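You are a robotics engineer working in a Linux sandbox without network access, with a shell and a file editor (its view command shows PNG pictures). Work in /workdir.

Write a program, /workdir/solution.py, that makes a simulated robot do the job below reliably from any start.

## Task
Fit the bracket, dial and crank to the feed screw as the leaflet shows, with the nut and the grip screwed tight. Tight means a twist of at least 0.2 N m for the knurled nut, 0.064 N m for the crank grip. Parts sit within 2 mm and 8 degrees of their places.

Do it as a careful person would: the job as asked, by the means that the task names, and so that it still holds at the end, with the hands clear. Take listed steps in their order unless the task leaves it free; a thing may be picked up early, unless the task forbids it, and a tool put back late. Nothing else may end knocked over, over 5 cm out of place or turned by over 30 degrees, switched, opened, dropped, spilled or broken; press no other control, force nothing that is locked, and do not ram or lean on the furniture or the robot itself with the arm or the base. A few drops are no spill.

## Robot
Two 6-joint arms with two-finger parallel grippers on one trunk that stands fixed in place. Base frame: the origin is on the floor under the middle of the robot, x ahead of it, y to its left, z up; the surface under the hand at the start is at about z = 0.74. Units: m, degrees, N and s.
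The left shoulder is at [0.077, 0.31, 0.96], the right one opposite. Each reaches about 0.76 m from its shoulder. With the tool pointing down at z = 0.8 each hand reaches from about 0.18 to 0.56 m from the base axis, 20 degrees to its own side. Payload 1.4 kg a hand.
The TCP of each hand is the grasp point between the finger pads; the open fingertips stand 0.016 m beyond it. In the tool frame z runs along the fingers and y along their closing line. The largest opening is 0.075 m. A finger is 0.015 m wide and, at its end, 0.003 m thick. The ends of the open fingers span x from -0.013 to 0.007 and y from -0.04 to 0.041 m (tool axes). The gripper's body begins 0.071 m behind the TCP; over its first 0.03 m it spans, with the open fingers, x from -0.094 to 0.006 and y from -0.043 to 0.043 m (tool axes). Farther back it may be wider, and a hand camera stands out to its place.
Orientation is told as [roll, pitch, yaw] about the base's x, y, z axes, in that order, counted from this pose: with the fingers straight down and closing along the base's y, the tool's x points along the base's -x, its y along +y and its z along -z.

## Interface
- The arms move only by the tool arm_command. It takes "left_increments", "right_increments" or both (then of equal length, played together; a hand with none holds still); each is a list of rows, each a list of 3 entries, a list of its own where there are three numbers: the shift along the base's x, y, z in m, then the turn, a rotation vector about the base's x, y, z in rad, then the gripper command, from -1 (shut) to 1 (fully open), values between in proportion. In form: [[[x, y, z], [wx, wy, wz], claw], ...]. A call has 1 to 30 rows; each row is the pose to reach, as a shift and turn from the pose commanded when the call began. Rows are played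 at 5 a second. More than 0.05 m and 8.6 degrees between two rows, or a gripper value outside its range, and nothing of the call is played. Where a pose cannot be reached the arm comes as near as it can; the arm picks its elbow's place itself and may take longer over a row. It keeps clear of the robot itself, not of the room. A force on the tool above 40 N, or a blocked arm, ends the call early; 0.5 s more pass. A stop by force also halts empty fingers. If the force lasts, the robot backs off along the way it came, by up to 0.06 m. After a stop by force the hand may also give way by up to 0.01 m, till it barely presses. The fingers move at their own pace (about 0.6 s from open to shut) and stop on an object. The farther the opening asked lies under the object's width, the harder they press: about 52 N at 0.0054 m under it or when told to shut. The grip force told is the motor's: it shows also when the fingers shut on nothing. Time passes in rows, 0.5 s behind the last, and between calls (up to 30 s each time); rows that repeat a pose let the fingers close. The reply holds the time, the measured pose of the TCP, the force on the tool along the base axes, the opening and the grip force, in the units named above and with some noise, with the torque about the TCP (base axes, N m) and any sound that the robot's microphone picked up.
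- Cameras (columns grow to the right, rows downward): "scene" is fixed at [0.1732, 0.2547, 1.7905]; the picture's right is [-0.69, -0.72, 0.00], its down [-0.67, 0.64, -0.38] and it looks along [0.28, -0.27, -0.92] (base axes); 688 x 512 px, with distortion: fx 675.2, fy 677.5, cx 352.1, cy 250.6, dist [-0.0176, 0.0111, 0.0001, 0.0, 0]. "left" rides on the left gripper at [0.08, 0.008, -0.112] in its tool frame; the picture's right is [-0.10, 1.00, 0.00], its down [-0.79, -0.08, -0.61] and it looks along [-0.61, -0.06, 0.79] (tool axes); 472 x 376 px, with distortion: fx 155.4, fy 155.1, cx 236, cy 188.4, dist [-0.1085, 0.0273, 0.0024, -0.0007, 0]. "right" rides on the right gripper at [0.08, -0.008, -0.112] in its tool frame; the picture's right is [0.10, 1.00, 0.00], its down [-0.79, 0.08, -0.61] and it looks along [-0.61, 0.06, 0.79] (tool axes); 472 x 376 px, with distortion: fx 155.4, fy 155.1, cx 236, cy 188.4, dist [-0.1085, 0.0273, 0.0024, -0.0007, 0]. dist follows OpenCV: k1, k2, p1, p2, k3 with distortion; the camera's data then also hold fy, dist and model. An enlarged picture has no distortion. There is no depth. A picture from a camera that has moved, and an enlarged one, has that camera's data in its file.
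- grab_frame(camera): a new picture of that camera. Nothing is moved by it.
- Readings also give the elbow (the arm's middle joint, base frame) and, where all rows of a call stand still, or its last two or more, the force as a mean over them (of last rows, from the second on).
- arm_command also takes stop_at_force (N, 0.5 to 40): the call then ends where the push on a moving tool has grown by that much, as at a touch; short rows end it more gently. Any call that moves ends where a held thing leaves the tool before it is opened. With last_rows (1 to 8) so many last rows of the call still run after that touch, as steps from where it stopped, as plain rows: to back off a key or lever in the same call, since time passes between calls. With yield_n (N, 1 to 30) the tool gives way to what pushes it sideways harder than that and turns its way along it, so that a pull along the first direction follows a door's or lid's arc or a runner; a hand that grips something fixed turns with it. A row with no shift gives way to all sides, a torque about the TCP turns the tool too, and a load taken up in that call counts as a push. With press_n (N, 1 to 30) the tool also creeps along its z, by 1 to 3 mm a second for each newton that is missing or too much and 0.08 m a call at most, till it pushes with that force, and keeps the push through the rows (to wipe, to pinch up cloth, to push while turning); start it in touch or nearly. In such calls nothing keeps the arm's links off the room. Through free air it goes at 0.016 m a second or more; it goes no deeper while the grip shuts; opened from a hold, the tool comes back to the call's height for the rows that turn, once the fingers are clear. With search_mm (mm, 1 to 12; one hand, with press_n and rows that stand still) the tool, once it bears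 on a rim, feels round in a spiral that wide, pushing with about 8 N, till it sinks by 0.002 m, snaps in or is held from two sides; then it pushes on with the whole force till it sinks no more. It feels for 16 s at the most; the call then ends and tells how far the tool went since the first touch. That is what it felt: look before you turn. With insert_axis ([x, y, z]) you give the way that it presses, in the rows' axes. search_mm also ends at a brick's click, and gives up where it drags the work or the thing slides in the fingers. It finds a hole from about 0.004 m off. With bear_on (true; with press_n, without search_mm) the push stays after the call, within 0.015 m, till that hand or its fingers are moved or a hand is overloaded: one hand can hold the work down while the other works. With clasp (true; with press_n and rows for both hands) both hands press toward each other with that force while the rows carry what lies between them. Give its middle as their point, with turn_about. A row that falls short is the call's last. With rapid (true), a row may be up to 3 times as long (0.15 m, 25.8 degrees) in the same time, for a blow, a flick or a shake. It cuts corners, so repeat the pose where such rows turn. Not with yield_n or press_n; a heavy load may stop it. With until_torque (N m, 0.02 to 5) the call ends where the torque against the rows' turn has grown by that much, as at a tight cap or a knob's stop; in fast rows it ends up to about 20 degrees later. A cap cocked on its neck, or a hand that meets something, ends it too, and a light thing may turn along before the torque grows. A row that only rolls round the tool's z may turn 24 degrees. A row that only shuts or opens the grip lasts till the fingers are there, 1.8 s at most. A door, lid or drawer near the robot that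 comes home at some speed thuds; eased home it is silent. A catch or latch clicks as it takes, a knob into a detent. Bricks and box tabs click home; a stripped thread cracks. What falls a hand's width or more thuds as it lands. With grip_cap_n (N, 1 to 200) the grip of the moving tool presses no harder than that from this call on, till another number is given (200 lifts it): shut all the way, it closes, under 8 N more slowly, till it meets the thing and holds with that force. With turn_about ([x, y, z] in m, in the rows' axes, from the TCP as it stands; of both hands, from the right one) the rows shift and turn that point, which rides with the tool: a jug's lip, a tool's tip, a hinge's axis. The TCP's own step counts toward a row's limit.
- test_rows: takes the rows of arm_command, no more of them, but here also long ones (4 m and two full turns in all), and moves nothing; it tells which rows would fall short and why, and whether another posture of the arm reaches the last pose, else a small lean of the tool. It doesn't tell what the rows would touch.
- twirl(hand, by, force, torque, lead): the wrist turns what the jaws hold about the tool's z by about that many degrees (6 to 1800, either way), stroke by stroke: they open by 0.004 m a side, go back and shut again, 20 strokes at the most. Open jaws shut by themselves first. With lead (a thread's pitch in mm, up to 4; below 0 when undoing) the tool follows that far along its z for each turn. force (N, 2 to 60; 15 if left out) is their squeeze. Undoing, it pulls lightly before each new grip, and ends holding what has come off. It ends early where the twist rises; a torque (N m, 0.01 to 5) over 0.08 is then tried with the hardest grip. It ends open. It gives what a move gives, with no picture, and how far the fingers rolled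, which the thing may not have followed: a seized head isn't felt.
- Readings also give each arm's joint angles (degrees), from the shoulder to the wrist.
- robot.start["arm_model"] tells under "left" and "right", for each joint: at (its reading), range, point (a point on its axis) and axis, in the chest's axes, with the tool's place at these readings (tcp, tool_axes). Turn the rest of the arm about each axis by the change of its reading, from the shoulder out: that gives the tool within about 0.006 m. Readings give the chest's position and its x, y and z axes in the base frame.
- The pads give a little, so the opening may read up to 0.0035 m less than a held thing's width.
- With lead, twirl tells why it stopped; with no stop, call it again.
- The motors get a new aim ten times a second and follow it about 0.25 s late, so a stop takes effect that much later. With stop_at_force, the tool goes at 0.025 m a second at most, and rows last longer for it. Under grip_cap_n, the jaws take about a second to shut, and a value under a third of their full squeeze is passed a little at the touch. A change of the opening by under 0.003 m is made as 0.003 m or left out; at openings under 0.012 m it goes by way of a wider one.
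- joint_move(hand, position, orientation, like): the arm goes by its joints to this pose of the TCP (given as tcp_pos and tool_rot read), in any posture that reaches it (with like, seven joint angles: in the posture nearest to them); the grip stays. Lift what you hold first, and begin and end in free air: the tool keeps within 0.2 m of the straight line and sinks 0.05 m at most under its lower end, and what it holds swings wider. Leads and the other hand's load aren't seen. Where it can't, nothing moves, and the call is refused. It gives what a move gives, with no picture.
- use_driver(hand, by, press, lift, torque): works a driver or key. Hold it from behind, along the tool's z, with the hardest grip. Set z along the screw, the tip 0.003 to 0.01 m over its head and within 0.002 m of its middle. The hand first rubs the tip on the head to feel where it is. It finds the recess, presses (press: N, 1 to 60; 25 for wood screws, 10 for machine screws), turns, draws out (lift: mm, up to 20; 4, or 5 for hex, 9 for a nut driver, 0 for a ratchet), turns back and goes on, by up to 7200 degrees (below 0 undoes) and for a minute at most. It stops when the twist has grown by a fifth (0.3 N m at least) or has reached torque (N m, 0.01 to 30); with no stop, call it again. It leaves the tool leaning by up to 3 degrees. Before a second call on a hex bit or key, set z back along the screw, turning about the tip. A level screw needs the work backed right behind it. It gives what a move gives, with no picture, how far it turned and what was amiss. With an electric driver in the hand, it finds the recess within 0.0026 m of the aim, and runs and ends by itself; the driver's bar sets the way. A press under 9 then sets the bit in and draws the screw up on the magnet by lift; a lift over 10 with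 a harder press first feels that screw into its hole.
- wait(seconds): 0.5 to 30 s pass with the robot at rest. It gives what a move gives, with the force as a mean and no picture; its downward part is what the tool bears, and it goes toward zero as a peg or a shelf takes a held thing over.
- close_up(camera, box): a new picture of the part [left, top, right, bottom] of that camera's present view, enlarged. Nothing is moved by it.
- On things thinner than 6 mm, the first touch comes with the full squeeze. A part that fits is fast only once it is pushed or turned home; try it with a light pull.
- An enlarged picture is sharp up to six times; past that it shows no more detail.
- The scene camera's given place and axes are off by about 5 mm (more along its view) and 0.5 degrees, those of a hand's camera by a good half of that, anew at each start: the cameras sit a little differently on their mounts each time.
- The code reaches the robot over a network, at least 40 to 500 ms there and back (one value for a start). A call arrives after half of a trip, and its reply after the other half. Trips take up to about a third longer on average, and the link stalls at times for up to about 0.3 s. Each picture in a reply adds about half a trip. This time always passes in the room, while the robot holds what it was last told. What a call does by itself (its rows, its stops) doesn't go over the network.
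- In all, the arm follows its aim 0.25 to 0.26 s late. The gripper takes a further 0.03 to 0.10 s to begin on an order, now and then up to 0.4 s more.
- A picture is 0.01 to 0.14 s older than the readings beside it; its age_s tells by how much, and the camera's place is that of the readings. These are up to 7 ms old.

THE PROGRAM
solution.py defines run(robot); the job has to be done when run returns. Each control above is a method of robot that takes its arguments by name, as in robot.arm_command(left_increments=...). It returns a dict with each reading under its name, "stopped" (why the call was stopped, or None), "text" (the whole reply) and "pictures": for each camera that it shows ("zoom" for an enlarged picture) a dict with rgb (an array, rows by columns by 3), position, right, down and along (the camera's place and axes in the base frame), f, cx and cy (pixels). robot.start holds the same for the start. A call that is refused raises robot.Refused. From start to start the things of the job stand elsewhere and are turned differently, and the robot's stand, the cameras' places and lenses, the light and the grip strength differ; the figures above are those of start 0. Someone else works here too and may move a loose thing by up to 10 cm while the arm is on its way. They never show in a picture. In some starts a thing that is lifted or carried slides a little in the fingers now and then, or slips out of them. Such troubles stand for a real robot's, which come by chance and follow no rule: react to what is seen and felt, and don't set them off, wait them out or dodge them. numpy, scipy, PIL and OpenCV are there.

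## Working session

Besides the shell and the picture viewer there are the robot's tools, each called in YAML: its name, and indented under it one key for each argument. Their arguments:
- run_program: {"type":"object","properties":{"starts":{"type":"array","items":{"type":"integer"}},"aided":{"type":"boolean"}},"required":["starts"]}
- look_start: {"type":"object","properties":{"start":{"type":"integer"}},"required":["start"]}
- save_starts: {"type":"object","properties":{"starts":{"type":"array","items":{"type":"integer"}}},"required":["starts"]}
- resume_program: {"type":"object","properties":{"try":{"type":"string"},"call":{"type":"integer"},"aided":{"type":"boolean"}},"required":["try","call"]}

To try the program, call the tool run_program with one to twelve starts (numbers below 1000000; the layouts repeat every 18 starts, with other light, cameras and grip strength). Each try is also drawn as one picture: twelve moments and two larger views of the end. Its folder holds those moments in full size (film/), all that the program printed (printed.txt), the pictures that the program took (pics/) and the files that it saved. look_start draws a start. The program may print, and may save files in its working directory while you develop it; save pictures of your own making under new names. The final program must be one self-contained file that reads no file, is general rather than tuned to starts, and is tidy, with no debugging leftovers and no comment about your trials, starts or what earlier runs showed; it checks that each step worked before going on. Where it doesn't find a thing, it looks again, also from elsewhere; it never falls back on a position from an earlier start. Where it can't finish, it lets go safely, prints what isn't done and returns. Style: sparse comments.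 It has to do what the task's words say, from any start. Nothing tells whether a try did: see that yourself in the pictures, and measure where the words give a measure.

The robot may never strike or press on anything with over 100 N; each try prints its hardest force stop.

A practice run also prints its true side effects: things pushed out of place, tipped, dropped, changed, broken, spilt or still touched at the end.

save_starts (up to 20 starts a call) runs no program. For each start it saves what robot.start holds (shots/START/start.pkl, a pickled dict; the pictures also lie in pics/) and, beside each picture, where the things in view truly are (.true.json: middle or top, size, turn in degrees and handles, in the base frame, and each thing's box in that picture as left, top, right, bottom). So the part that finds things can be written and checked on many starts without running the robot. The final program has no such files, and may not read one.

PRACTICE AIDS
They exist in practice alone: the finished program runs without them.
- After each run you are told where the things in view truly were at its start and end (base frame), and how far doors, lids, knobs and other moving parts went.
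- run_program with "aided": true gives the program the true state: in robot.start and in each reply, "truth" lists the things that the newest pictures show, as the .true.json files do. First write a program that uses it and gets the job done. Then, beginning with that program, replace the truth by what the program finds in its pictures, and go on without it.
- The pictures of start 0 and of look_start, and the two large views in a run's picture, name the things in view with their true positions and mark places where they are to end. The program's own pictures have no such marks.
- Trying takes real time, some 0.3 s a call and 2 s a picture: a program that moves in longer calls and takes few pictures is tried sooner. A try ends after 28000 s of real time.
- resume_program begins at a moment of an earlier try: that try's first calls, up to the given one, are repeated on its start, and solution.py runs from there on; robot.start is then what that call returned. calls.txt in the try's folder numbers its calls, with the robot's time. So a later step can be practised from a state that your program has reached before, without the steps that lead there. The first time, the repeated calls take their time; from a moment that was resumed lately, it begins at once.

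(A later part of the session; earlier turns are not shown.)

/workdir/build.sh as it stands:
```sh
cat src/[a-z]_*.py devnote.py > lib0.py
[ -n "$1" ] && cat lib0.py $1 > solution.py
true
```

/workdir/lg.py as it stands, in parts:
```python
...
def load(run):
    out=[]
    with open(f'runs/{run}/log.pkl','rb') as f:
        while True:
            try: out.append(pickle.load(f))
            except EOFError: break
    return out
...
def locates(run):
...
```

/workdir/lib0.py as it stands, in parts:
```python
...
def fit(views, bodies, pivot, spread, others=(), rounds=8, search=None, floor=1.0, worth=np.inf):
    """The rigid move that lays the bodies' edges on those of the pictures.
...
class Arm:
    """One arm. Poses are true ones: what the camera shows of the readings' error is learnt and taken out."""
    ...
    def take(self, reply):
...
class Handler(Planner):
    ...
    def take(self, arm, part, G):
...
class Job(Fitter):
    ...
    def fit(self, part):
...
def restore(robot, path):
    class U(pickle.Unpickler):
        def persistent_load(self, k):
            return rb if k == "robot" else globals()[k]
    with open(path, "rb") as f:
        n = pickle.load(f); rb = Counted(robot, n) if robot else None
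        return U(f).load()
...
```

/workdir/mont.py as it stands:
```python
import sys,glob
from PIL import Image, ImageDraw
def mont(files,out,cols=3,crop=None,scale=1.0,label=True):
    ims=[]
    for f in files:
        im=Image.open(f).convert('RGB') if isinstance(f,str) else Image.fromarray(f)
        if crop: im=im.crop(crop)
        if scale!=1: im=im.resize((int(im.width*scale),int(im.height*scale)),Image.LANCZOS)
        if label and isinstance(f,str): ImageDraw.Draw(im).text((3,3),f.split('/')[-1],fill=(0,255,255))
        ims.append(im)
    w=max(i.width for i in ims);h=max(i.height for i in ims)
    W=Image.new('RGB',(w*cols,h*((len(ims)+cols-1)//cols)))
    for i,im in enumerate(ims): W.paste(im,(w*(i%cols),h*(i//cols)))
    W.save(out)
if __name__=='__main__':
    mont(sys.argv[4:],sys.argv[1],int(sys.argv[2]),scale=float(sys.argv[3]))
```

View /tmp/m.png

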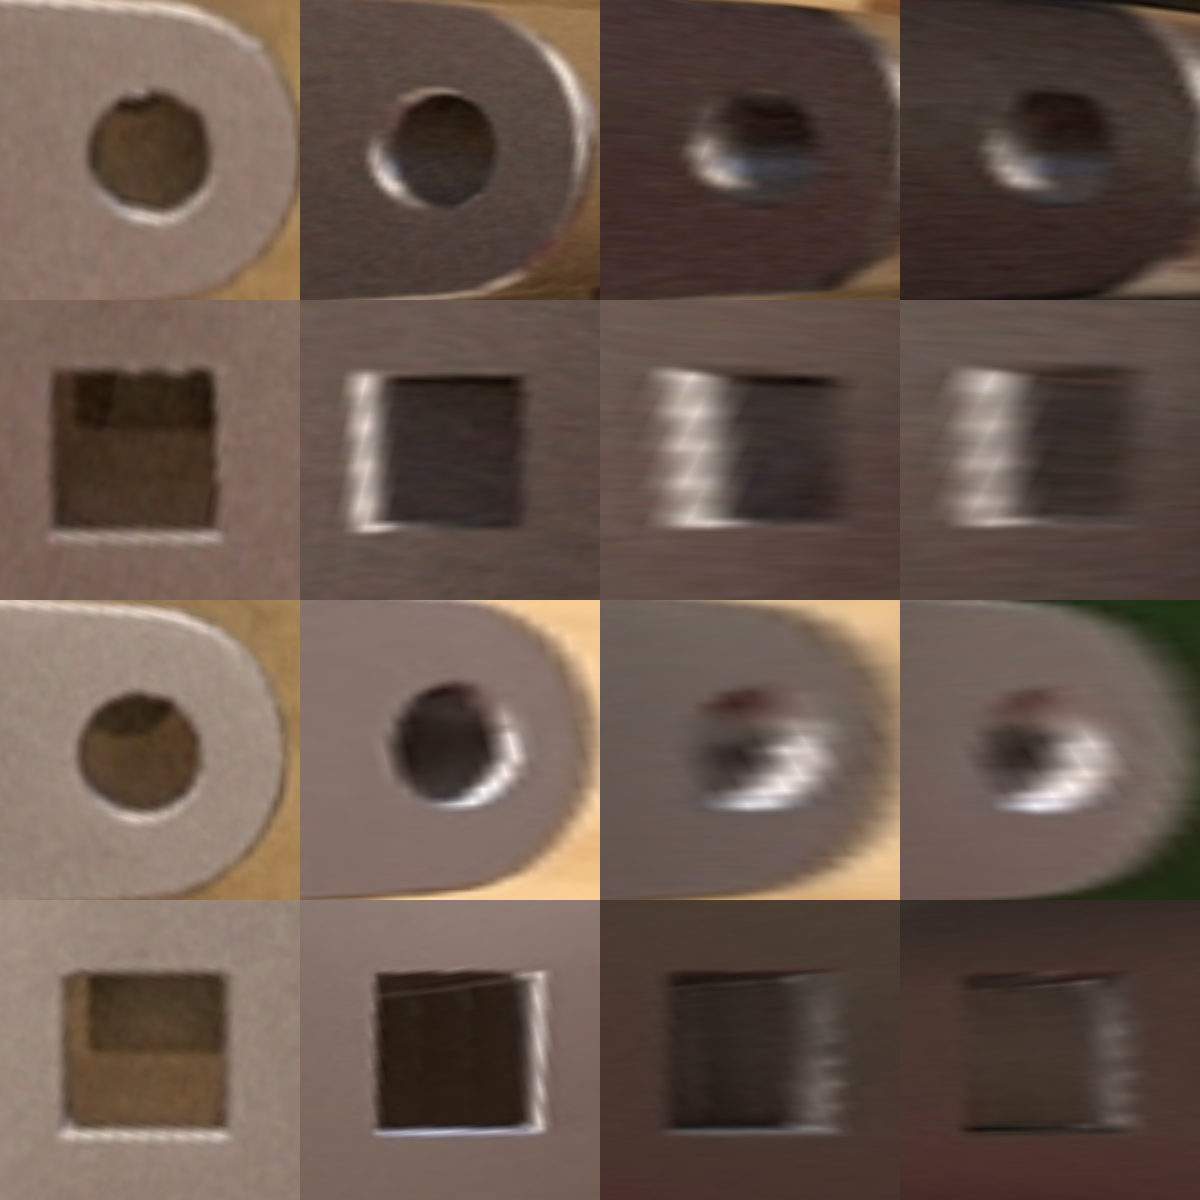

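```bash
cd /workdir && for f in runs/*/notes.txt; do grep -A3 -B1 "held thing left" $f | grep -v "CHECKPOINT" | sed -e "s|^|$(dirname $f | cut -d/ -f2) |" | grep "travel\|STOPPED\|TRUE\|TROUBLE" | cut -c1-130; done | head -80; cat src/b_kin.py
```

```text
031_start33 9s travel right [523.3 11.6 980.9] 0
031_start33 9s STOPPED 113 stopped in row 12 (right hand): the held thing left the tool; the commanded pose is now the measured on
031_start33 9s TROUBLE Lost the bracket isn't between the fingers
031_start33 9s    TRUE screw bracket [-58.0 94.0 10.0] foot/top [0.0 20.0] tilt 0 yaw 94.0
031_start37 28s STOPPED 484 stopped in row 5 (right hand): the held thing left the tool; the commanded pose is now the measured on
031_start37 28s TROUBLE Lost the crank isn't between the fingers
031_start37 28s    TRUE crank arm [-92.0 15.0 6.0] foot/top [0.0 12.0] tilt 0 yaw -132.0
032_start37 19s STOPPED 195 stopped in row 1 (right hand): the held thing left the tool; the commanded pose is now the measured on
032_start37 21s STOPPED 229 stopped in row 6 (right hand): the held thing left the tool; the commanded pose is now the measured on
032_start37 21s TROUBLE the crank isn't between the fingers
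032_start37 29s STOPPED 443 stopped in row 1 (right hand): the held thing left the tool; the commanded pose is now the measured on
034_start37 53s STOPPED 870 stopped in row 21 (left hand): the held thing left the tool; the commanded pose is now the measured on
034_start37 53s TROUBLE Trouble a stroke on the grip went amiss: stopped in row 21 (left hand): the held thing left the tool; the 
034_start37 53s    TRUE crank grip [-2.0 -36.0 186.0] foot/top [156.0 215.0] tilt 3 yaw -44.0
034_start41 39s STOPPED 717 stopped in row 16 (left hand): the held thing left the tool; the commanded pose is now the measured on
034_start41 39s TROUBLE Trouble a stroke on the nut went amiss: stopped in row 16 (left hand): the held thing left the tool; the c
034_start41 39s    TRUE knurled nut [8.0 -8.0 177.0] foot/top [168.0 185.0] tilt 4 yaw 67.0
034_start46 14s STOPPED 155 stopped in row 7 (right hand): the held thing left the tool; the commanded pose is now the measured on
034_start46 14s TROUBLE Lost the bracket has left the fingers
034_start46 14s    TRUE screw bracket [-144.0 -37.0 10.0] foot/top [0.0 20.0] tilt 0 yaw 59.0
044_start109 26s STOPPED 375 stopped in row 7 (right hand): the held thing left the tool; the commanded pose is now the measured o
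044_start109 26s TROUBLE Lost the crank has left the fingers
044_start109 26s    TRUE crank arm [-4.0 -162.0 13.0] foot/top [7.0 19.0] tilt 0 yaw -97.0
044_start109 36s travel right [480.2 87.9 969.0] [38.2 17.5 17.5]
044_start109 36s STOPPED 483 stopped in row 9 (right hand): the held thing left the tool; the commanded pose is now the measured o
044_start109 36s TROUBLE Lost the crank has left the fingers
044_start109 36s    TRUE crank arm [-73.0 -175.0 6.0] foot/top [0.0 12.0] tilt 180 yaw -97.0
044_start113 19s travel left [579.3 13.3 976.2] [26.9 23.3 23.3]
044_start113 19s STOPPED 276 stopped in row 8 (left hand): the held thing left the tool; the commanded pose is now the measured on
044_start113 19s TROUBLE Trouble the left arm was stopped on its way: stopped in row 8 (left hand): the held thing left the tool; 
044_start113 19s    TRUE graduated dial [-92.0 296.0 9.0] foot/top [0.0 18.0] tilt 0 yaw 34.0
044_start113 19s travel left [444.7 326.9 795.2] [174.2 17.0 17.0]
044_start113 26s STOPPED 395 stopped in row 7 (right hand): the held thing left the tool; the commanded pose is now the measured o
044_start113 26s TROUBLE Lost the crank has left the fingers
044_start113 26s    TRUE crank arm [1.0 -163.0 13.0] foot/top [7.0 19.0] tilt 0 yaw -100.0
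044_start118 24s travel left [439.4 -119.0 804.6] [23.5 17.0 17.0]
044_start118 24s STOPPED 347 stopped in row 7 (left hand): the held thing left the tool; the commanded pose is now the measured on
044_start118 24s TROUBLE Lost the hub has left the fingers
044_start118 24s    TRUE dial hub [-142.0 -22.0 15.0] foot/top [-13.0 43.0] tilt 110 yaw 174.0
044_start118 27s travel right [572.2 -88.9 973.6] [36.2 17.8 20.3]
044_start118 27s STOPPED 398 stopped in row 6 (right hand): the held thing left the tool; the commanded pose is now the measured o
044_start118 27s TROUBLE Lost the hub has left the fingers
044_start118 27s    TRUE dial hub [-215.0 -16.0 -2.0] foot/top [-15.0 11.0] tilt 0 yaw 127.0


class Chain:
    """An arm's joints: turret, shoulder, elbow, wrist pitch, wrist yaw and roll."""

    JOINTS = [0, 1, 3, 4, 5, 6]

    def __init__(self, start, side):
        model = start["arm_model"][side]
        chest = frame(start["chest position"], square(np.transpose(start["chest axes"])))
        self.at = np.radians(model["at"])[self.JOINTS]
        self.low, self.high = np.radians(model["range"])[self.JOINTS].T
        self.points = apply(chest, model["point"])[self.JOINTS]
        self.axes = unit(np.array(model["axis"])[self.JOINTS] @ chest[:3, :3].T)
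        self.tool = chest @ frame(model["tcp"], square(np.transpose(model["tool_axes"])))
        self.root = self.points[0]

    @cached_property
    def table(self):
        """Postures to start solving from, and a tree to find the nearest."""
        q = np.random.default_rng(0).uniform(np.maximum(self.low, [-1.9, -9, 0.6, -9, 0.25, -9]),
                                             np.minimum(self.high, [1.9, 9, 9, 9, 2.9, 9]), (20000, 6))
        T, _, joints = self.forward(q)
        ahead = ((joints[:, 3] - self.root) * (joints[:, 1] - self.root))[:, :2].sum(1) > 0
        return q[ahead], cKDTree(self.marks(T[ahead]))

    @staticmethod
    def marks(T):
        return np.c_[T[:, :3, 3] - 0.17 * T[:, :3, 2], 0.1 * T[:, :3, 1], 0.15 * T[:, :3, 2]]

    def forward(self, q):
        """Tool poses, Jacobians and the joints' places for rows of joint angles."""
        R, t = np.tile(np.eye(3), (len(q), 1, 1)), np.zeros((len(q), 3))
        points, axes = [], []
        for point, axis, angle in zip(self.points, self.axes, (q - self.at).T):
            points.append(R @ point + t)
            axes.append(R @ axis)
            R = R @ rot(angle[:, None] * axis)
            t = points[-1] - R @ point
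        T = np.tile(np.eye(4), (len(q), 1, 1))
        T[:, :3, :3], T[:, :3, 3] = R @ self.tool[:3, :3], R @ self.tool[:3, 3] + t
        points, axes = np.stack(points, 1), np.stack(axes, 1)
        J = np.concatenate([np.cross(axes, T[:, None, :3, 3] - points), axes], 2)
        return T, J.transpose(0, 2, 1), points

    def solve(self, poses):
        """Joint angles for the poses, and how many degrees each stays inside the joints' ranges."""
        poses = np.reshape(poses, (-1, 4, 4))
        postures, tree = self.table
        q = postures[tree.query(self.marks(poses))[1]]
        size, todo = np.zeros(len(q)), np.arange(len(q))
        for _ in range(16):
            T, J, _ = self.forward(q[todo])
            goal = poses[todo]
            miss = np.c_[goal[:, :3, 3] - T[:, :3, 3], rotvec(goal[:, :3, :3] @ T[:, :3, :3].transpose(0, 2, 1))]
            size[todo] = np.linalg.norm(miss * [1, 1, 1, 0.2, 0.2, 0.2], axis=1)
            Jt = J.transpose(0, 2, 1)
            step = (Jt @ np.linalg.solve(J @ Jt + 1e-6 * np.eye(6), miss[..., None]))[..., 0]
            q[todo] += step / np.maximum(1, np.abs(step).max(1) / 0.4)[:, None]
            q[:, 2] = np.maximum(q[:, 2], np.radians(STRAIGHT_ELBOW + 3))
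            todo = todo[size[todo] > 1e-6]
            if not len(todo):
                break
        room = np.minimum(q - self.low, self.high - q)
        room[:, 2] = np.minimum(room[:, 2], 4.5 * (1 - np.cos((q[:, 2] - np.radians(STRAIGHT_ELBOW)) / 2)))
        return np.clip(q, self.low, self.high), np.where(size < 1e-4, np.degrees(room.min(1)), -1 - size / 0.003)

    def limb(self, q):
        """Balls (x, y, z, radius) that fill the forearm and the wrist's motors, for rows of joint angles."""
        _, J, joints = self.forward(q)
        elbow, wrist, knuckle = joints[:, 2:3], joints[:, 3:4], joints[:, 4:5]
        out = J[:, None, 3:, 4] * np.sign(self.axes[4] @ (self.points[4] - self.points[5]))
        P = np.concatenate([knuckle + out * [[0.005], [0.035]], elbow + (wrist - elbow) * np.linspace(0, 1, 6)[:, None]], 1)
        return np.dstack([P, np.full(P.shape[:2], 0.045)])

    def balls(self, q, opening):
        """The same for the whole of hand and forearm."""
        T, hand = self.forward(q)[0], hand_balls(opening)
        P = hand[:, :3] @ T[:, :3, :3].transpose(0, 2, 1) + T[:, None, :3, 3]
        return np.concatenate([np.dstack([P, np.tile(hand[:, 3], (len(q), 1))]), self.limb(q)], 1)
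```

```bash
cd /workdir && cat e29.py; grep CHECKPOINT runs/044_start109/notes.txt | tr '\n' ' '; echo; grep CHECKPOINT runs/044_start113/notes.txt | tr '\n' ' '; echo;  grep CHECKPOINT runs/044_start118/notes.txt | tr '\n' ' '; python - <<'E'
import pickle,numpy as np
s=pickle.load(open(__import__('glob').glob('shots/*/start.pkl')[0],'rb'))
print(np.round(s['arm_model']['left']['range']).tolist(), np.round(s['arm_model']['right']['range']).tolist())
E
sed -n '/CHECKPOINT p6_0/,/CHECKPOINT p6_3/p' runs/044_start109/notes.txt | grep -v glide | cut -c1-170
```

```text
def run(robot):
    job = restore(robot, "/workdir/runs/041_start54/state_p9_1.pkl")
    for a in job.arms:
        a.take(robot.start); a.command = a.read
    grip, crank = job.parts[9], job.crank
    crank.pose = job.seat(crank, -98)
    grip.pose = job.seat(grip)
    arm, G, yaws = job.plan_strokes(grip)
    yaw = 70
    grip.pose = job.seat(grip, yaw)
    job.approach(arm, grip, G)
    job.inspect(crank, [arm]); truth(job, "grip")
    over = 0.010
    for k in range(7):
        miss = (apply(job.seat(crank, -90), [THROW, 0, 0]) - apply(crank.pose, [THROW, 0, 0])) * [1, 1, 0]
        note("miss", miss, over)
        if norm(miss) < 0.001: break
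        arm.steer(arm.readings([job.seat(grip, yaw) @ G])[0])
        arm.jaws(0, grip_cap_n=25)
        start = arm.command
        way = miss + unit(miss) * over
        arm.play([nudge(start, np.r_[way * s, 0, 0, 0]) for s in np.linspace(0.1, 1, 10)], hold=1)
        note("pushed", arm.force / 1e3, gap(arm.command, arm.read), gap(arm.read, start))
        arm.play([nudge(start, np.r_[way * (1 - s) + miss * s, 0, 0, 0]) for s in (0.33, 0.66, 1)], hold=1)
        note("back", arm.force / 1e3, gap(arm.command, arm.read), gap(arm.read, start))
        arm.jaws(0.038)
        job.inspect(crank, [arm]); truth(job, "grip")
        over += 0.004
    job.release(arm, 0.035)
    for a in job.arms: job.park(a)
9s CHECKPOINT p0_0 call 44 t 68.4 12s CHECKPOINT p1_0 call 118 t 161.8 15s CHECKPOINT p2_0 call 177 t 244.4 17s CHECKPOINT p3_0 call 226 t 318.0 20s CHECKPOINT p4_0 call 273 t 388.9 23s CHECKPOINT p5_0 call 319 t 458.7 26s CHECKPOINT p6_0 call 362 t 523.0 26s CHECKPOINT p6_1 call 375 t 550.3 33s CHECKPOINT p6_2 call 453 t 647.4 36s CHECKPOINT p6_3 call 483 t 701.9 40s CHECKPOINT p7_0 call 536 t 785.2 48s CHECKPOINT p7_1 call 612 t 891.1 53s CHECKPOINT p8_0 call 669 t 974.9 57s CHECKPOINT p8_1 call 719 t 1063.8 62s CHECKPOINT p9_0 call 933 t 1571.6 65s CHECKPOINT p9_1 call 977 t 1647.1 75s CHECKPOINT p9_2 call 1368 t 2695.9 
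8s CHECKPOINT p0_0 call 40 t 56.7 11s CHECKPOINT p1_0 call 98 t 123.0 14s CHECKPOINT p2_0 call 159 t 191.3 16s CHECKPOINT p3_0 call 208 t 240.1 18s CHECKPOINT p4_0 call 262 t 293.8 19s CHECKPOINT p4_1 call 276 t 313.4 19s CHECKPOINT p4_2 call 277 t 316.9 22s CHECKPOINT p5_0 call 337 t 385.7 25s CHECKPOINT p6_0 call 383 t 440.9 26s CHECKPOINT p6_1 call 395 t 463.7 33s CHECKPOINT p6_2 call 463 t 538.0 36s CHECKPOINT p7_0 call 496 t 576.5 38s CHECKPOINT p8_0 call 541 t 630.6 41s CHECKPOINT p8_1 call 608 t 712.4 45s CHECKPOINT p8_2 call 734 t 980.5 47s CHECKPOINT p8_3 call 809 t 1127.1 50s CHECKPOINT p9_0 call 900 t 1285.3 53s CHECKPOINT p9_1 call 940 t 1345.6 
9s CHECKPOINT p0_0 call 39 t 56.0 12s CHECKPOINT p1_0 call 104 t 123.2 16s CHECKPOINT p1_1 call 176 t 191.1 19s CHECKPOINT p2_0 call 260 t 284.6 22s CHECKPOINT p3_0 call 311 t 343.6 24s CHECKPOINT p3_1 call 344 t 388.0 24s CHECKPOINT p3_2 call 347 t 397.2 26s CHECKPOINT p3_3 call 381 t 449.2 27s CHECKPOINT p3_4 call 398 t 477.5 30s CHECKPOINT p4_0 call 453 t 538.4 33s CHECKPOINT p5_0 call 503 t 599.0 36s CHECKPOINT p6_0 call 548 t 653.4 40s CHECKPOINT p6_1 call 592 t 709.6 42s CHECKPOINT p7_0 call 637 t 761.5 45s CHECKPOINT p8_0 call 673 t 807.9 46s CHECKPOINT p8_1 call 699 t 847.0 48s CHECKPOINT p8_2 call 753 t 920.5 54s CHECKPOINT p9_0 call 962 t 1357.6 57s CHECKPOINT p9_1 call 1001 t 1417.3 [[-148.0, 173.0], [-88.0, 118.0], [0.0, 0.0], [2.0, 175.0], [-88.0, 88.0], [2.0, 178.0], [-118.0, 118.0]] [[-148.0, 173.0], [-88.0, 118.0], [0.0, 0.0], [2.0, 175.0], [-88.0, 88.0], [2.0, 178.0], [-118.0, 118.0]]
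26s CHECKPOINT p6_0 call 362 t 523.0
26s PLAN crank  right 11.2 pitch 45.0 90.2 90.1
26s travel left [290.0 430.0 1030.0] [18.2 18.2 140.7]
26s travel right [481.7 -61.2 852.4] [105.8 31.4 31.4]
26s look right 0.695 [-2.6 -1.6 -0.2 -0.2 -0.2 0.3] #136
26s measure crank 0 (0.752 0.900) [-0.3 -152.5 7.0] 0.017 -89.7 #137
26s moved [-2.0 -2.3 2.5 -0.0 2.7 0.1]
26s width 21.9 22.3
26s STOPPED 375 stopped in row 7 (right hand): the held thing left the tool; the commanded pose is now the measured one
26s TROUBLE Lost the crank has left the fingers
26s    TRUE crank arm [-4.0 -162.0 13.0] foot/top [7.0 19.0] tilt 0 yaw -97.0
26s CHECKPOINT p6_1 call 375 t 550.3
26s travel right [436.2 -36.8 925.0] [27.0 27.0 76.9]
26s look right 0.718 [0.0 0.1 -0.4 0.1 0.1 -0.0] #138
28s measure crank 0 (0.721 0.836 0.898) [-2.6 -148.7 7.0] 0.007 -97.0 #139
28s spot crank 0.386 0.898 0.934 0.007
28s PLAN crank  right 11.0 pitch 45.0 83.0 90.1
28s travel right [474.5 -59.4 809.9] [77.6 22.5 22.5]
28s look right 0.685 [-0.4 -1.9 -0.1 0.1 0.0 0.2] #140
28s measure crank 0 (0.384 0.868) [-3.1 -151.4 7.0] 0.034 -96.6 #141
28s moved [-0.4 -2.7 -0.0 -0.0 0.0 0.4]
29s held 0.772 [-0.5 0.4 0.5 0.1 -0.0 0.0] at [-3.4 -151.0 7.3] 0.199 #142
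29s width 21.9 22.5
29s held 0.912 [0.5 0.8 0.3 -0.1 0.0 0.0] at [-4.9 -150.6 38.9] 0.159 #143
29s grasp miss [-0.4 0.3 0.3 -0.1 -0.3 -0.3]
29s travel right [480.3 88.6 968.9] [36.0 17.5 17.5]
29s look right 0.744 [-0.1 -0.2 0.1 -0.3 0.0 0.0] #144
29s watch 90 1.572 0.979 0.272
29s travel left [340.1 214.3 957.1] [134.2 76.5 76.5]
29s look left 0.680 [-0.0 0.8 1.8 -0.2 -0.1 -0.1] #145
29s   sight 0.811 [-0.2 0.3 0.6]
29s   sight 0.766 [0.3 0.4 0.5]
29s   sight 0.880 [0.0 -0.1 -0.0]
29s   sight 0.799 [-0.0 -0.3 0.0]
29s held 0.850 [0.5 -1.5 -0.3 -0.0 0.0 -0.0] at [1.0 -1.6 202.1] 0.398 #146 #147
29s    TRUE crank arm [1.0 -15.0 208.0] foot/top [202.0 214.0] tilt 0 yaw -90.0
30s   sight 0.820 [0.1 0.4 1.0]
30s   sight 0.751 [0.3 0.6 0.5]
30s   sight 0.879 [0.0 -0.1 -0.0]
30s   sight 0.839 [-0.0 -0.4 0.0]
30s held 0.841 [-0.4 -0.5 -0.4 -0.1 0.0 -0.0] at [2.5 0.8 204.3] 0.497 #148 #149
30s    TRUE crank arm [2.0 -12.0 210.0] foot/top [204.0 217.0] tilt 0 yaw -90.0
30s   sight 0.806 [0.2 0.4 0.9]
30s   sight 0.732 [0.3 0.7 0.5]
30s   sight 0.859 [0.0 -0.0 -0.0]
30s   sight 0.801 [-0.1 -0.3 -0.0]
30s held 0.852 [-0.1 0.0 0.1 0.0 0.0 -0.0] at [2.8 2.3 208.2] 0.479 #150 #151
30s    TRUE crank arm [3.0 -11.0 214.0] foot/top [208.0 220.0] tilt 1 yaw -90.0
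30s BLOCKED False 0.171 3.643
30s   sight 0.845 [1.0 0.5 1.0]
30s   sight 0.728 [0.3 0.8 0.5]
30s   sight 0.863 [0.1 -0.0 -0.0]
30s   sight 0.868 [-0.0 -0.4 0.0]
31s held 0.825 [-0.8 0.4 -0.1 0.2 -0.0 -0.0] at [1.8 3.0 210.7] 0.584 #152 #153
31s    TRUE crank arm [2.0 -10.0 217.0] foot/top [210.0 223.0] tilt 1 yaw -90.0
31s   sight 0.836 [2.0 0.6 1.1]
31s   sight 0.724 [0.3 0.7 0.5]
31s   sight 0.850 [0.0 0.0 0.0]
31s   sight 0.799 [-0.0 -0.2 0.0]
31s held 0.830 [-1.0 0.4 -0.3 -0.0 -0.0 0.0] at [-0.1 1.4 210.9] 0.221 #154 #155
31s    TRUE crank arm [0.0 -12.0 217.0] foot/top [211.0 223.0] tilt 0 yaw -90.0
31s BLOCKED False 0.171 1.369
31s   sight 0.873 [2.9 0.3 0.5]
31s   sight 0.732 [0.3 0.8 0.5]
31s   sight 0.907 [0.0 -0.0 -0.0]
31s   sight 0.793 [-0.0 -0.2 0.0]
31s held 0.771 [-0.9 1.1 0.2 -0.2 -0.0 0.0] at [1.2 2.2 208.3] 0.386 #156 #157
31s    TRUE crank arm [1.0 -11.0 214.0] foot/top [208.0 220.0] tilt 0 yaw -90.0
31s SHORT 423 right row 1 (row 1: the arm can't take that pose from this posture; short by 0.004 m and 0.0 degrees)
31s   sight 0.844 [3.0 0.4 0.5]
31s   sight 0.744 [0.3 0.9 0.5]
31s   sight 0.916 [0.1 -0.0 0.0]
31s   sight 0.839 [-0.0 -0.3 0.0]
31s held 0.805 [-0.1 0.0 -0.1 -0.0 -0.0 -0.0] at [2.9 0.5 208.4] 0.487 #158 #159
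31s    TRUE crank arm [3.0 -13.0 214.0] foot/top [208.0 221.0] tilt 0 yaw -90.0
31s BLOCKED False 0.171 2.950
31s SHORT 428 right row 1 (row 1: the arm can't take that pose from this posture; short by 0.004 m and 0.0 degrees)
32s   sight 0.850 [2.3 0.4 0.8]
32s   sight 0.768 [0.4 0.8 0.7]
32s   sight 0.880 [0.1 -0.1 -0.0]
32s   sight 0.787 [-0.0 -0.2 0.0]
32s held 0.849 [0.6 -0.8 0.1 0.2 -0.0 0.0] at [2.0 0.2 203.3] 0.375 #160 #161
32s    TRUE crank arm [2.0 -13.0 209.0] foot/top [203.0 216.0] tilt 1 yaw -90.0
32s SHORT 432 right row 1 (row 1: the arm can't take that pose from this posture; short by 0.004 m and 0.0 degrees)
32s   sight 0.832 [1.2 0.4 1.1]
32s   sight 0.743 [0.4 0.9 0.7]
32s   sight 0.868 [0.0 -0.1 -0.0]
32s   sight 0.839 [-0.0 -0.2 0.0]
32s held 0.865 [1.1 -0.9 0.1 0.0 -0.0 0.0] at [2.7 0.5 203.6] 0.172 #162 #163
32s    TRUE crank arm [3.0 -13.0 210.0] foot/top [203.0 216.0] tilt 0 yaw -90.0
32s BLOCKED False 0.171 2.710
32s   sight 0.823 [0.8 0.7 1.5]
32s   sight 0.739 [0.4 0.9 0.7]
32s   sight 0.896 [0.1 -0.1 -0.0]
32s   sight 0.828 [-0.0 -0.3 0.0]
32s held 0.883 [0.4 -0.6 -0.5 -0.2 -0.0 0.0] at [1.7 0.7 205.8] 0.176 #164 #165
32s    TRUE crank arm [2.0 -13.0 212.0] foot/top [206.0 218.0] tilt 0 yaw -90.0
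32s   sight 0.843 [1.0 0.7 1.6]
33s   sight 0.741 [0.4 0.9 0.6]
33s   sight 0.863 [0.0 -0.1 -0.0]
33s   sight 0.810 [0.0 -0.2 0.0]
33s held 0.850 [-0.2 -0.1 0.0 0.1 -0.0 0.0] at [1.4 1.5 207.3] 0.067 #166 #167
33s    TRUE crank arm [1.0 -12.0 213.0] foot/top [207.0 220.0] tilt 0 yaw -90.0
33s BLOCKED False 0.171 2.075
33s   sight 0.841 [1.3 0.7 1.4]
33s   sight 0.750 [0.4 1.0 0.6]
33s   sight 0.871 [0.1 -0.0 -0.0]
33s   sight 0.825 [-0.1 -0.3 -0.0]
33s held 0.799 [-0.4 0.5 0.3 0.4 -0.0 -0.0] at [1.1 1.7 206.4] 0.314 #168 #169
33s    TRUE crank arm [1.0 -12.0 212.0] foot/top [206.0 218.0] tilt 0 yaw -90.0
33s SHORT 451 right row 1 (row 1: the arm can't take that pose from this posture; short by 0.004 m and 0.0 degrees)
33s   sight 0.850 [1.8 0.2 0.5]
33s   sight 0.745 [0.4 1.0 0.6]
33s   sight 0.911 [0.2 -0.0 -0.0]
33s   sight 0.787 [-0.0 -0.3 0.0]
33s held 0.876 [-0.5 1.6 0.5 -0.1 -0.0 0.0] at [2.2 2.4 200.7] 0.195 #170 #171
33s    TRUE crank arm [2.0 -11.0 207.0] foot/top [200.0 213.0] tilt 0 yaw -90.0
33s BLOCKED False 0.171 3.268
33s TROUBLE Trouble the crank won't go down
33s    TRUE crank arm [2.0 -11.0 207.0] foot/top [200.0 213.0] tilt 0 yaw -90.0
33s CHECKPOINT p6_2 call 453 t 647.4
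34s travel left [290.0 430.0 1030.0] [83.3 83.3 140.7]
34s travel right [474.3 -61.4 795.6] [21.7 17.0 17.0]
34s look right 0.643 [0.8 1.0 0.1 -0.1 -0.2 -0.2] #172
34s held 0.908 [2.0 0.3 0.5 0.1 -0.0 -0.0] at [-6.8 -151.2 25.2] 0.801 #173
34s measure crank 0 (0.476 0.433 0.846) [-3.5 -148.4 7.0] 0.019 -96.9 #174
34s    TRUE crank arm [-5.0 -164.0 13.0] foot/top [7.0 19.0] tilt 0 yaw -97.0
34s travel right [436.8 -32.0 925.0] [33.2 33.2 76.6]
34s look right 0.693 [-0.2 0.2 0.1 0.0 0.0 -0.0] #175
36s measure crank 0 (0.876) [-3.5 -150.9 7.0] 0.005 -97.0 #176
36s spot crank 0.319 0.876 0.815 0.005
36s PLAN crank  right 11.1 pitch 45.0 83.0 90.1
36s travel right [473.5 -61.6 809.9] [73.7 22.5 22.5]
36s look right 0.597 [-1.1 0.7 -1.4 -0.2 0.3 0.3] #177
36s measure crank 0 (0.307 0.811) [-3.9 -154.0 7.0] 0.009 -96.6 #178
36s moved [-0.4 -3.1 0.0 -0.0 0.0 0.3]
36s held 0.838 [-0.5 0.3 -0.8 -0.3 0.0 -0.0] at [-4.3 -153.5 6.3] 0.236 #179
36s width 21.7 22.3
36s held 0.901 [0.8 1.3 -0.0 -0.1 0.0 -0.0] at [-7.4 -153.0 35.7] 1.037 #180
36s grasp miss [-0.8 -0.3 0.8 0.8 -0.3 -0.5]
36s travel right [480.2 87.9 969.0] [38.2 17.5 17.5]
36s STOPPED 483 stopped in row 9 (right hand): the held thing left the tool; the commanded pose is now the measured one
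36s TEXT 483 heard: thud
36s TROUBLE Lost the crank has left the fingers
36s    TRUE crank arm [-73.0 -175.0 6.0] foot/top [0.0 12.0] tilt 180 yaw -97.0
36s CHECKPOINT p6_3 call 483 t 701.9
```

```bash
cd /workdir && cat > e40.py <<'E'


def run(robot):
    job = restore(robot, "/workdir/runs/044_start109/state_p6_0.pkl")
    for a in job.arms:
        a.take(robot.start); a.command = a.read
    jaws = Arm.jaws
    def firm(self, opening, **o):
        if "grip_cap_n" in o: o["grip_cap_n"] = 200
        return jaws(self, opening, **o)
    Arm.jaws = firm
    job.fit(job.crank)
E
sh build.sh e40.py
```

```text
(no output)
```

resume_program:
  try: "044_start109"
  call: 362
  aided: true

```text
start 109: the program ran to its end; ended at 683 s after 104 calls; force stops 0; side effects: none; picture: runs/048_start109/film.png
truly, at the start (base frame, m): thrust race middle [0.365, 0.225, 0.766], turned -90.0 degrees; thrust race middle [0.365, 0.285, 0.766], turned -90.0 degrees; screw bracket middle [0.513, 0.219, 0.765], turned 124.0 degrees; dial hub middle [0.477, 0.41, 0.768], turned 99.0 degrees; graduated dial middle [0.399, 0.424, 0.764], turned -19.0 degrees; fibre washer middle [0.365, 0.005, 0.764], turned -90.0 degrees; crank arm middle [0.48, -0.048, 0.768], turned -90.0 degrees; black washer middle [0.365, -0.06, 0.764], turned -90.0 degrees; knurled nut middle [0.269, -0.056, 0.747], turned 57.0 degrees; crank grip middle [0.48, -0.155, 0.788], turned -90.0 degrees; feed screw middle [0.48, 0.115, 0.845], turned -90.0 degrees; feed screw board middle [0.445, 0.115, 0.758], turned -90.0 degrees
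truly, at the end (base frame, m): thrust race middle [0.48, 0.115, 0.851], turned -117.0 degrees; thrust race middle [0.48, 0.115, 0.876], turned -130.0 degrees; screw bracket middle [0.48, 0.115, 0.866], turned 89.0 degrees; dial hub middle [0.479, 0.115, 0.894], turned 40.0 degrees; graduated dial middle [0.479, 0.115, 0.894], turned -79.0 degrees; fibre washer middle [0.48, 0.116, 0.905], turned -90.0 degrees; crank arm middle [0.479, 0.101, 0.913], turned -90.0 degrees; black washer middle [0.365, -0.06, 0.764], turned -90.0 degrees; knurled nut middle [0.269, -0.056, 0.747], turned 57.0 degrees; crank grip middle [0.48, -0.155, 0.788], turned -90.0 degrees; feed screw middle [0.48, 0.115, 0.845], turned -90.0 degrees; feed screw board middle [0.445, 0.115, 0.758], turned -90.0 degrees; leaflet middle [0.725, 0.187, 0.873], turned -85.0 degrees
```

```bash
cd /workdir && grep -v "glide\|sight" runs/048_start109/notes.txt | cut -c1-150 | head -50
```

```text
1s CHECKPOINT p6_0 call 362 t 0
1s PLAN crank  right 7.182 pitch 45.0 90.2 90.1
1s travel left [290.0 430.0 1030.0] [18.4 18.4 140.7]
1s travel right [481.7 -61.2 852.4] [106.0 31.4 31.4]
1s look right 0.686 [-2.8 -1.0 0.3 -0.1 -0.2 0.3] #1
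2s measure crank 0 (0.766 0.855) [-0.5 -152.1 7.0] 0.011 -89.6 #2
2s moved [-2.2 -1.8 2.5 -0.0 2.7 0.2]
2s width 21.5 58.2
2s STOPPED 374 stopped in row 7 (right hand): the held thing left the tool; the commanded pose is now the measured one
2s TROUBLE Lost the crank has left the fingers
2s    TRUE crank arm [1.0 -161.0 13.0] foot/top [7.0 19.0] tilt 0 yaw -90.0
2s CHECKPOINT p6_1 call 374 t 547.8
2s travel right [441.4 -34.0 925.0] [28.7 28.7 73.2]
2s look right 0.667 [-0.4 0.2 0.1 0.2 0.0 -0.0] #3
3s measure crank 0 (0.862 0.876) [0.7 -147.4 7.0] 0.005 -89.6 #4
3s spot crank 0.400 0.876 0.939 0.005
3s PLAN crank  right 9.259 pitch 40.0 90.4 30.1
3s travel right [481.3 -57.7 835.4] [74.9 22.5 22.5]
4s look right 0.676 [-0.2 -1.2 -0.2 -0.0 -0.0 0.1] #5
4s measure crank 0 (0.705) [0.6 -144.7 4.1] 1.397 -89.9 #6
4s moved [-0.1 2.7 -2.9 1.4 0.2 -0.4]
4s width 22.3 58.1
4s held 0.713 [-0.1 1.0 4.2 0.7 0.0 -0.0] at [-1.3 -145.0 38.3] 1.688 #7
4s grasp miss [-1.6 0.3 -3.1 -0.0 0.1 0.3]
4s travel right [457.9 103.1 966.0] [23.5 17.5 17.5]
4s look right 0.725 [-1.0 0.3 0.3 -0.1 0.1 0.1] #8
4s watch 126 1.572 0.980 0.272
4s travel left [435.8 281.4 957.1] [137.6 113.2 113.2]
4s look left 0.681 [0.3 1.5 0.1 -0.0 0.1 0.2] #9
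4s held 0.730 [-1.0 -0.5 -1.0 -0.5 0.9 -0.0] at [-6.7 -4.0 195.9] 2.669 #10 #11
4s    TRUE crank arm [-21.0 -13.0 203.0] foot/top [194.0 211.0] tilt 3 yaw -150.0
5s held 0.806 [-1.1 -1.1 -0.0 -0.4 0.6 -0.0] at [-1.9 -1.3 186.4] 2.130 #12 #13
5s    TRUE crank arm [-15.0 -9.0 193.0] foot/top [186.0 201.0] tilt 2 yaw -150.0
5s held 0.820 [-0.1 -1.8 -1.1 0.0 -0.0 -0.0] at [0.4 -1.4 170.5] 0.221 #14 #15
5s    TRUE crank arm [-12.0 -8.0 177.0] foot/top [170.0 183.0] tilt 0 yaw -150.0
5s held 0.878 [0.6 -0.8 1.4 0.0 -0.1 -0.0] at [-0.2 -1.4 167.1] 0.282 #16 #17
5s    TRUE crank arm [-13.0 -8.0 173.0] foot/top [167.0 180.0] tilt 1 yaw -150.0
6s   first, seated, cocked 0.378 0.325 0.720
6s inspect crank 0.640 [-1.1 0.6 11.8 6.1 13.0 -145.7] #18 #19
6s    TRUE crank arm [-11.0 -7.0 169.0] foot/top [156.0 181.0] tilt 9 yaw -147.0
6s CHECKPOINT p6_2 call 429 t 628.2
6s PLAN crank  right 12.9 pitch 45.0 34.3 90.1
6s travel left [290.0 430.0 1030.0] [123.7 123.7 140.7]
6s travel right [456.0 99.7 963.1] [16.0 15.5 18.2]
7s look right 0.720 [-0.8 2.1 0.9 -0.3 0.3 0.2] #20
7s held 0.693 [0.1 -0.3 1.4 -0.1 0.1 0.0] at [-0.7 0.2 165.2] 10.7 #21
7s held 0.700 [-0.0 -0.0 0.5 -0.2 0.2 0.0] at [-0.8 -0.1 165.9] 10.5 #22
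7s width 21.1 57.9
7s grasp miss [-1.4 -1.0 0.0 0.1 -0.1 0.2]
7s watch 102 1.483 0.980 0.331
```

```bash
cd /workdir && grep -n "dial" runs/044_start113/notes.txt | grep "#" | cut -c1-140 | head -12; for r in 044_start117 044_start118 044_start113 044_start109; do echo $r; sed -n '/CHECKPOINT p9_0/,/strokes/p' runs/$r/notes.txt | grep "TRUE\|start thread\|BLOCKED" | cut -c1-110; done
```

```text
11:4s measure dial 0 (0.873) [-108.0 287.3 0.0] 0.004 -0.000 #6
373:18s measure dial 0 (0.923) [-107.9 287.5 -0.1] 0.044 0.000 #96
397:19s measure dial 0 (0.818) [-91.8 295.8 0.0] 0.002 0.000 #100
402:20s measure dial 0 (0.861) [-91.5 295.8 0.1] 0.011 0.000 #102
470:22s inspect dial 0.788 [-0.5 0.2 -0.4 -0.3 0.5 -50.1] #116 #117
044_start117
45s    TRUE crank arm [-2.0 -13.0 158.0] foot/top [152.0 164.0] tilt 0 yaw -97.0
45s    TRUE crank grip [1.0 -48.0 205.0] foot/top [176.0 235.0] tilt 2 yaw -42.0
45s    TRUE crank arm [-2.0 -13.0 158.0] foot/top [152.0 164.0] tilt 0 yaw -97.0
45s    TRUE crank grip [-6.0 -44.0 198.0] foot/top [169.0 227.0] tilt 1 yaw -41.0
46s    TRUE crank arm [-2.0 -13.0 158.0] foot/top [152.0 164.0] tilt 0 yaw -97.0
46s    TRUE crank grip [-5.0 -44.0 201.0] foot/top [172.0 231.0] tilt 2 yaw -41.0
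46s BLOCKED False 0.159 1.582
46s    TRUE crank arm [-2.0 -13.0 158.0] foot/top [152.0 164.0] tilt 0 yaw -97.0
46s    TRUE crank grip [-7.0 -45.0 197.0] foot/top [168.0 227.0] tilt 1 yaw -41.0
47s    TRUE crank arm [-3.0 -13.0 158.0] foot/top [152.0 164.0] tilt 0 yaw -97.0
47s    TRUE crank grip [-7.0 -43.0 187.0] foot/top [158.0 216.0] tilt 1 yaw -43.0
47s start thread 70.0 M [140.0 -50.0 70.0] [-6.8 -8.0 -1.2]
47s    TRUE crank grip [-5.0 -43.0 187.0] foot/top [158.0 216.0] tilt 0 yaw -113.0
47s    TRUE crank arm [-2.0 -13.0 158.0] foot/top [152.0 164.0] tilt 0 yaw -97.0
47s    TRUE crank grip [-5.0 -43.0 187.0] foot/top [158.0 216.0] tilt 0 yaw -113.0
044_start118
55s    TRUE crank arm [-2.0 -13.0 158.0] foot/top [152.0 164.0] tilt 0 yaw -97.0
56s    TRUE crank grip [-3.0 -47.0 208.0] foot/top [178.0 237.0] tilt 1 yaw -21.0
56s    TRUE crank arm [-2.0 -13.0 158.0] foot/top [152.0 164.0] tilt 0 yaw -97.0
56s    TRUE crank grip [-6.0 -45.0 198.0] foot/top [169.0 227.0] tilt 1 yaw -21.0
56s    TRUE crank arm [-2.0 -13.0 158.0] foot/top [152.0 164.0] tilt 0 yaw -97.0
57s    TRUE crank grip [-5.0 -44.0 188.0] foot/top [159.0 217.0] tilt 1 yaw -21.0
57s start thread 70.0 M [180.0 -120.0 120.0] [-6.7 -4.6 -1.9]
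57s    TRUE crank grip [-5.0 -44.0 187.0] foot/top [158.0 216.0] tilt 0 yaw -91.0
57s    TRUE crank arm [-1.0 -14.0 158.0] foot/top [152.0 164.0] tilt 0 yaw -96.0
57s    TRUE crank grip [-5.0 -44.0 187.0] foot/top [158.0 216.0] tilt 0 yaw -91.0
044_start113
51s    TRUE crank arm [-2.0 -13.0 158.0] foot/top [152.0 164.0] tilt 0 yaw -97.0
51s    TRUE crank grip [-6.0 -43.0 207.0] foot/top [177.0 236.0] tilt 2 yaw -52.0
52s    TRUE crank arm [-2.0 -13.0 158.0] foot/top [152.0 164.0] tilt 0 yaw -97.0
52s    TRUE crank grip [-6.0 -44.0 198.0] foot/top [169.0 228.0] tilt 2 yaw -52.0
52s    TRUE crank arm [-3.0 -13.0 158.0] foot/top [152.0 164.0] tilt 0 yaw -97.0
52s    TRUE crank grip [-6.0 -43.0 187.0] foot/top [158.0 216.0] tilt 0 yaw -52.0
52s start thread 50.3 M [120.0 -70.0 50.0] [-7.2 -6.6 -3.2]
52s    TRUE crank grip [-6.0 -44.0 187.0] foot/top [158.0 216.0] tilt 0 yaw -101.0
53s    TRUE crank arm [-2.0 -13.0 158.0] foot/top [152.0 164.0] tilt 0 yaw -97.0
53s    TRUE crank grip [-6.0 -44.0 187.0] foot/top [158.0 216.0] tilt 0 yaw -101.0
044_start109
64s    TRUE crank arm [-2.0 -13.0 158.0] foot/top [152.0 164.0] tilt 180 yaw -99.0
64s    TRUE crank grip [-1.0 -45.0 209.0] foot/top [179.0 238.0] tilt 1 yaw -40.0
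64s    TRUE crank arm [-2.0 -13.0 158.0] foot/top [152.0 164.0] tilt 180 yaw -99.0
64s    TRUE crank grip [-7.0 -45.0 198.0] foot/top [169.0 227.0] tilt 0 yaw -40.0
64s    TRUE crank arm [-2.0 -13.0 158.0] foot/top [152.0 164.0] tilt 180 yaw -99.0
65s    TRUE crank grip [-7.0 -44.0 186.0] foot/top [157.0 215.0] tilt 0 yaw -40.0
65s start thread 70.0 M [0.0 0.0 90.0] [3.5 4.3 3.7]
65s    TRUE crank grip [-7.0 -44.0 183.0] foot/top [154.0 212.0] tilt 0 yaw -110.0
65s    TRUE crank arm [-2.0 -13.0 158.0] foot/top [152.0 164.0] tilt 180 yaw -98.0
65s    TRUE crank grip [-7.0 -44.0 183.0] foot/top [154.0 212.0] tilt 0 yaw -110.0
```

```bash
cd /workdir && cat > t40.py <<'E'
exec(open('lg.py').read())
from mont import mont
ims=[]; seen=set()
for d in locates('044_start113'):
    if d['name']=='dial' and d['cnt'] in (5,95,96,97,101,115) and d['support']>0.65:
        for u,v in zip(d['uids'],d['views']()):
            if u not in seen:
                seen.add(u); ims.append(np.ascontiguousarray(v.rgb[::-1,::-1])); print(d['cnt'],u,v.rgb.shape)
mont(ims[:6],'/tmp/m.png',3,scale=1.1)
E
python t40.py; ls *.png start0/pics | head -30
```

```text
5 5 (376, 472, 3)
95 77 (376, 472, 3)
96 78 (376, 472, 3)
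97 79 (376, 472, 3)
101 81 (376, 472, 3)
115 92 (376, 472, 3)
115 93 (376, 472, 3)
start0/pics:
000_left.json
000_left.png
000_right.json
000_right.png
000_scene.json
000_scene.pngls: cannot access '*.png': No such file or directory
```

View /tmp/m.png

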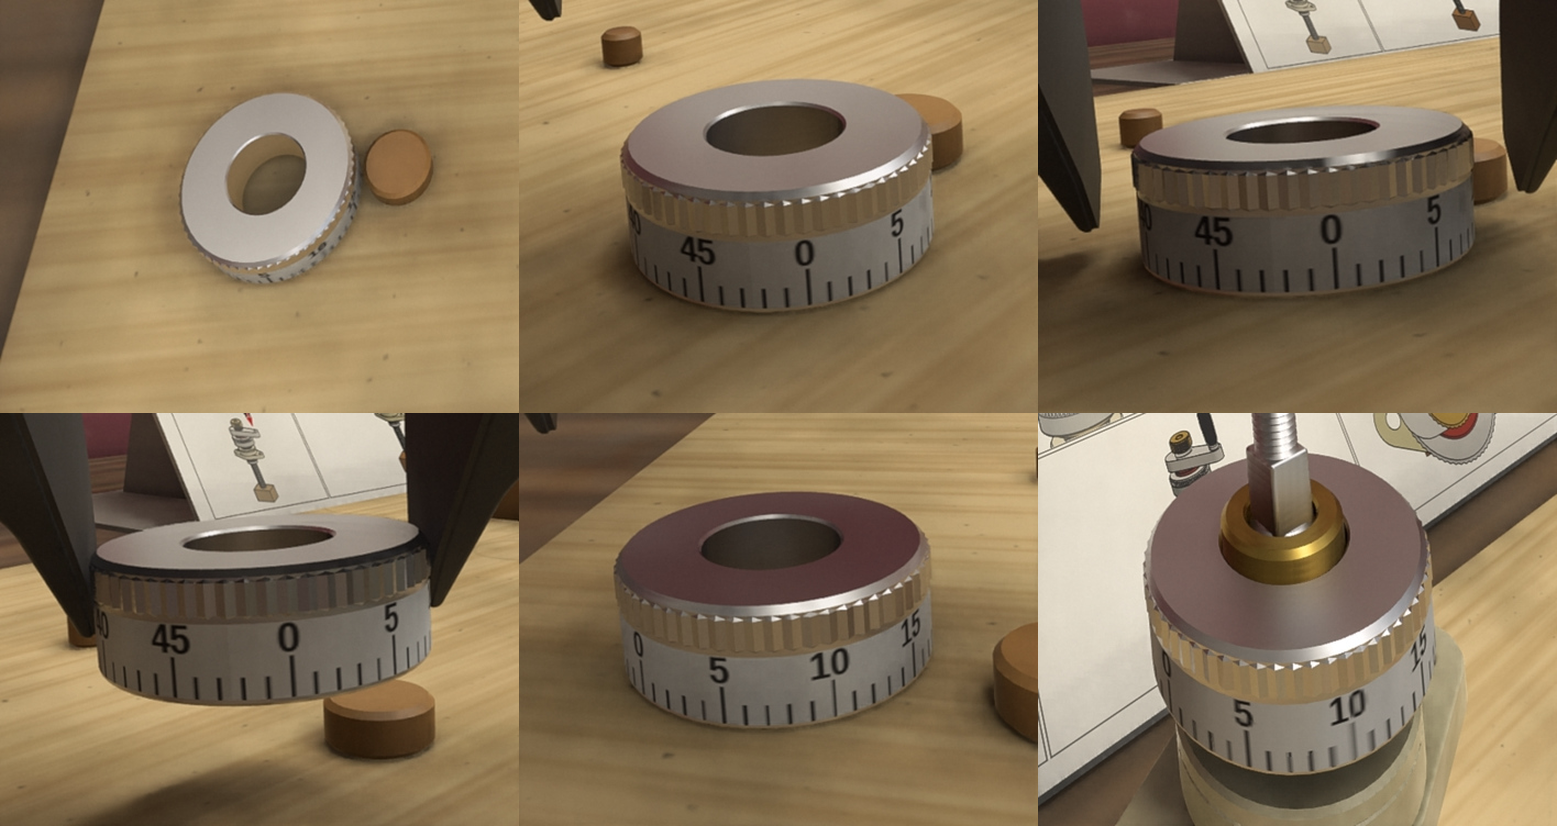

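```bash
cd /workdir && sed -n '/CHECKPOINT p8_1/,/CHECKPOINT p9_0/p' runs/044_start113/notes.txt | grep -v "glide\|sight\|travel" | cut -c1-125 | awk '/piece/{n++; if(n%1==0) print; next} {print}' | grep -B9 -A2 "TROUBLE"
```

```text
44s   piece 2 twist 0.036 w 24.7 [1.3 -4.7 3.1 0.3 0.1 -1.1] [0.2 -0.3 0.4] None
44s   piece 3 twist 0.018 w 24.7 [-1.1 -5.0 3.9 0.2 -0.2 -1.4] [-5.5 -1.4 0.0] None
44s    TRUE knurled nut [-0.0 0.0 179.0] foot/top [172.0 187.0] tilt 0 yaw 128.0
44s held 0.869 [0.5 0.1 -0.1 0.0 0.0 0.0] at [-2.9 -0.5 171.3] 0.021 #228
44s   piece 1 twist 0.028 w 24.4 [-0.2 -2.7 0.4 0.5 0.9 -0.9] [5.5 -4.3 0.2] None
44s   piece 2 twist 0.001 w 24.4 [-0.9 -2.6 0.6 1.0 0.8 -1.0] [-4.8 0.8 -0.1] None
44s   piece 3 twist 0.011 w 24.4 [-0.6 -2.6 0.5 1.0 0.2 -1.4] [-4.9 0.3 0.6] None
44s    TRUE knurled nut [-0.0 0.0 179.0] foot/top [171.0 186.0] tilt 0 yaw 33.0
45s held 0.859 [0.3 0.1 0.0 -0.0 -0.0 -0.0] at [-2.8 -0.6 171.0] 0.064 #229
45s TROUBLE Trouble the fingers missed the nut
45s    TRUE knurled nut [-2.0 3.0 179.0] foot/top [172.0 187.0] tilt 1 yaw 36.0
45s CHECKPOINT p8_2 call 734 t 980.5
--
46s   piece 2 twist 0.100 w 24.7 [0.1 -3.8 2.2 0.3 0.1 -1.1] [-4.0 0.7 0.1] None
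46s   piece 3 twist 0.004 w 24.7 [-1.0 -3.6 2.8 0.5 -0.1 -1.3] [-7.6 -0.1 0.5] None
46s    TRUE knurled nut [-1.0 0.0 177.0] foot/top [170.0 185.0] tilt 0 yaw -77.0
47s held 0.850 [-0.0 0.3 -0.0 0.0 -0.0 0.0] at [-3.1 -2.1 168.9] 0.163 #241
47s   piece 1 twist 0.095 w 24.7 [-0.7 -2.0 0.1 0.5 1.1 -1.0] [6.0 -3.7 0.1] None
47s   piece 2 twist 0.061 w 24.7 [-1.3 -2.5 -0.1 1.0 0.6 -1.1] [-4.9 0.6 -0.3] None
47s   piece 3 twist 0.004 w 24.7 [-1.4 -2.2 0.2 0.9 -0.1 -1.1] [-6.1 0.4 0.1] None
47s    TRUE knurled nut [-1.0 0.0 177.0] foot/top [169.0 184.0] tilt 0 yaw -173.0
47s held 0.830 [0.3 0.2 0.1 0.0 -0.0 -0.0] at [-3.4 -2.1 168.4] 0.126 #242
47s TROUBLE Trouble the fingers missed the nut
47s    TRUE knurled nut [-2.0 1.0 177.0] foot/top [169.0 185.0] tilt 1 yaw -169.0
47s CHECKPOINT p8_3 call 809 t 1127.1
```

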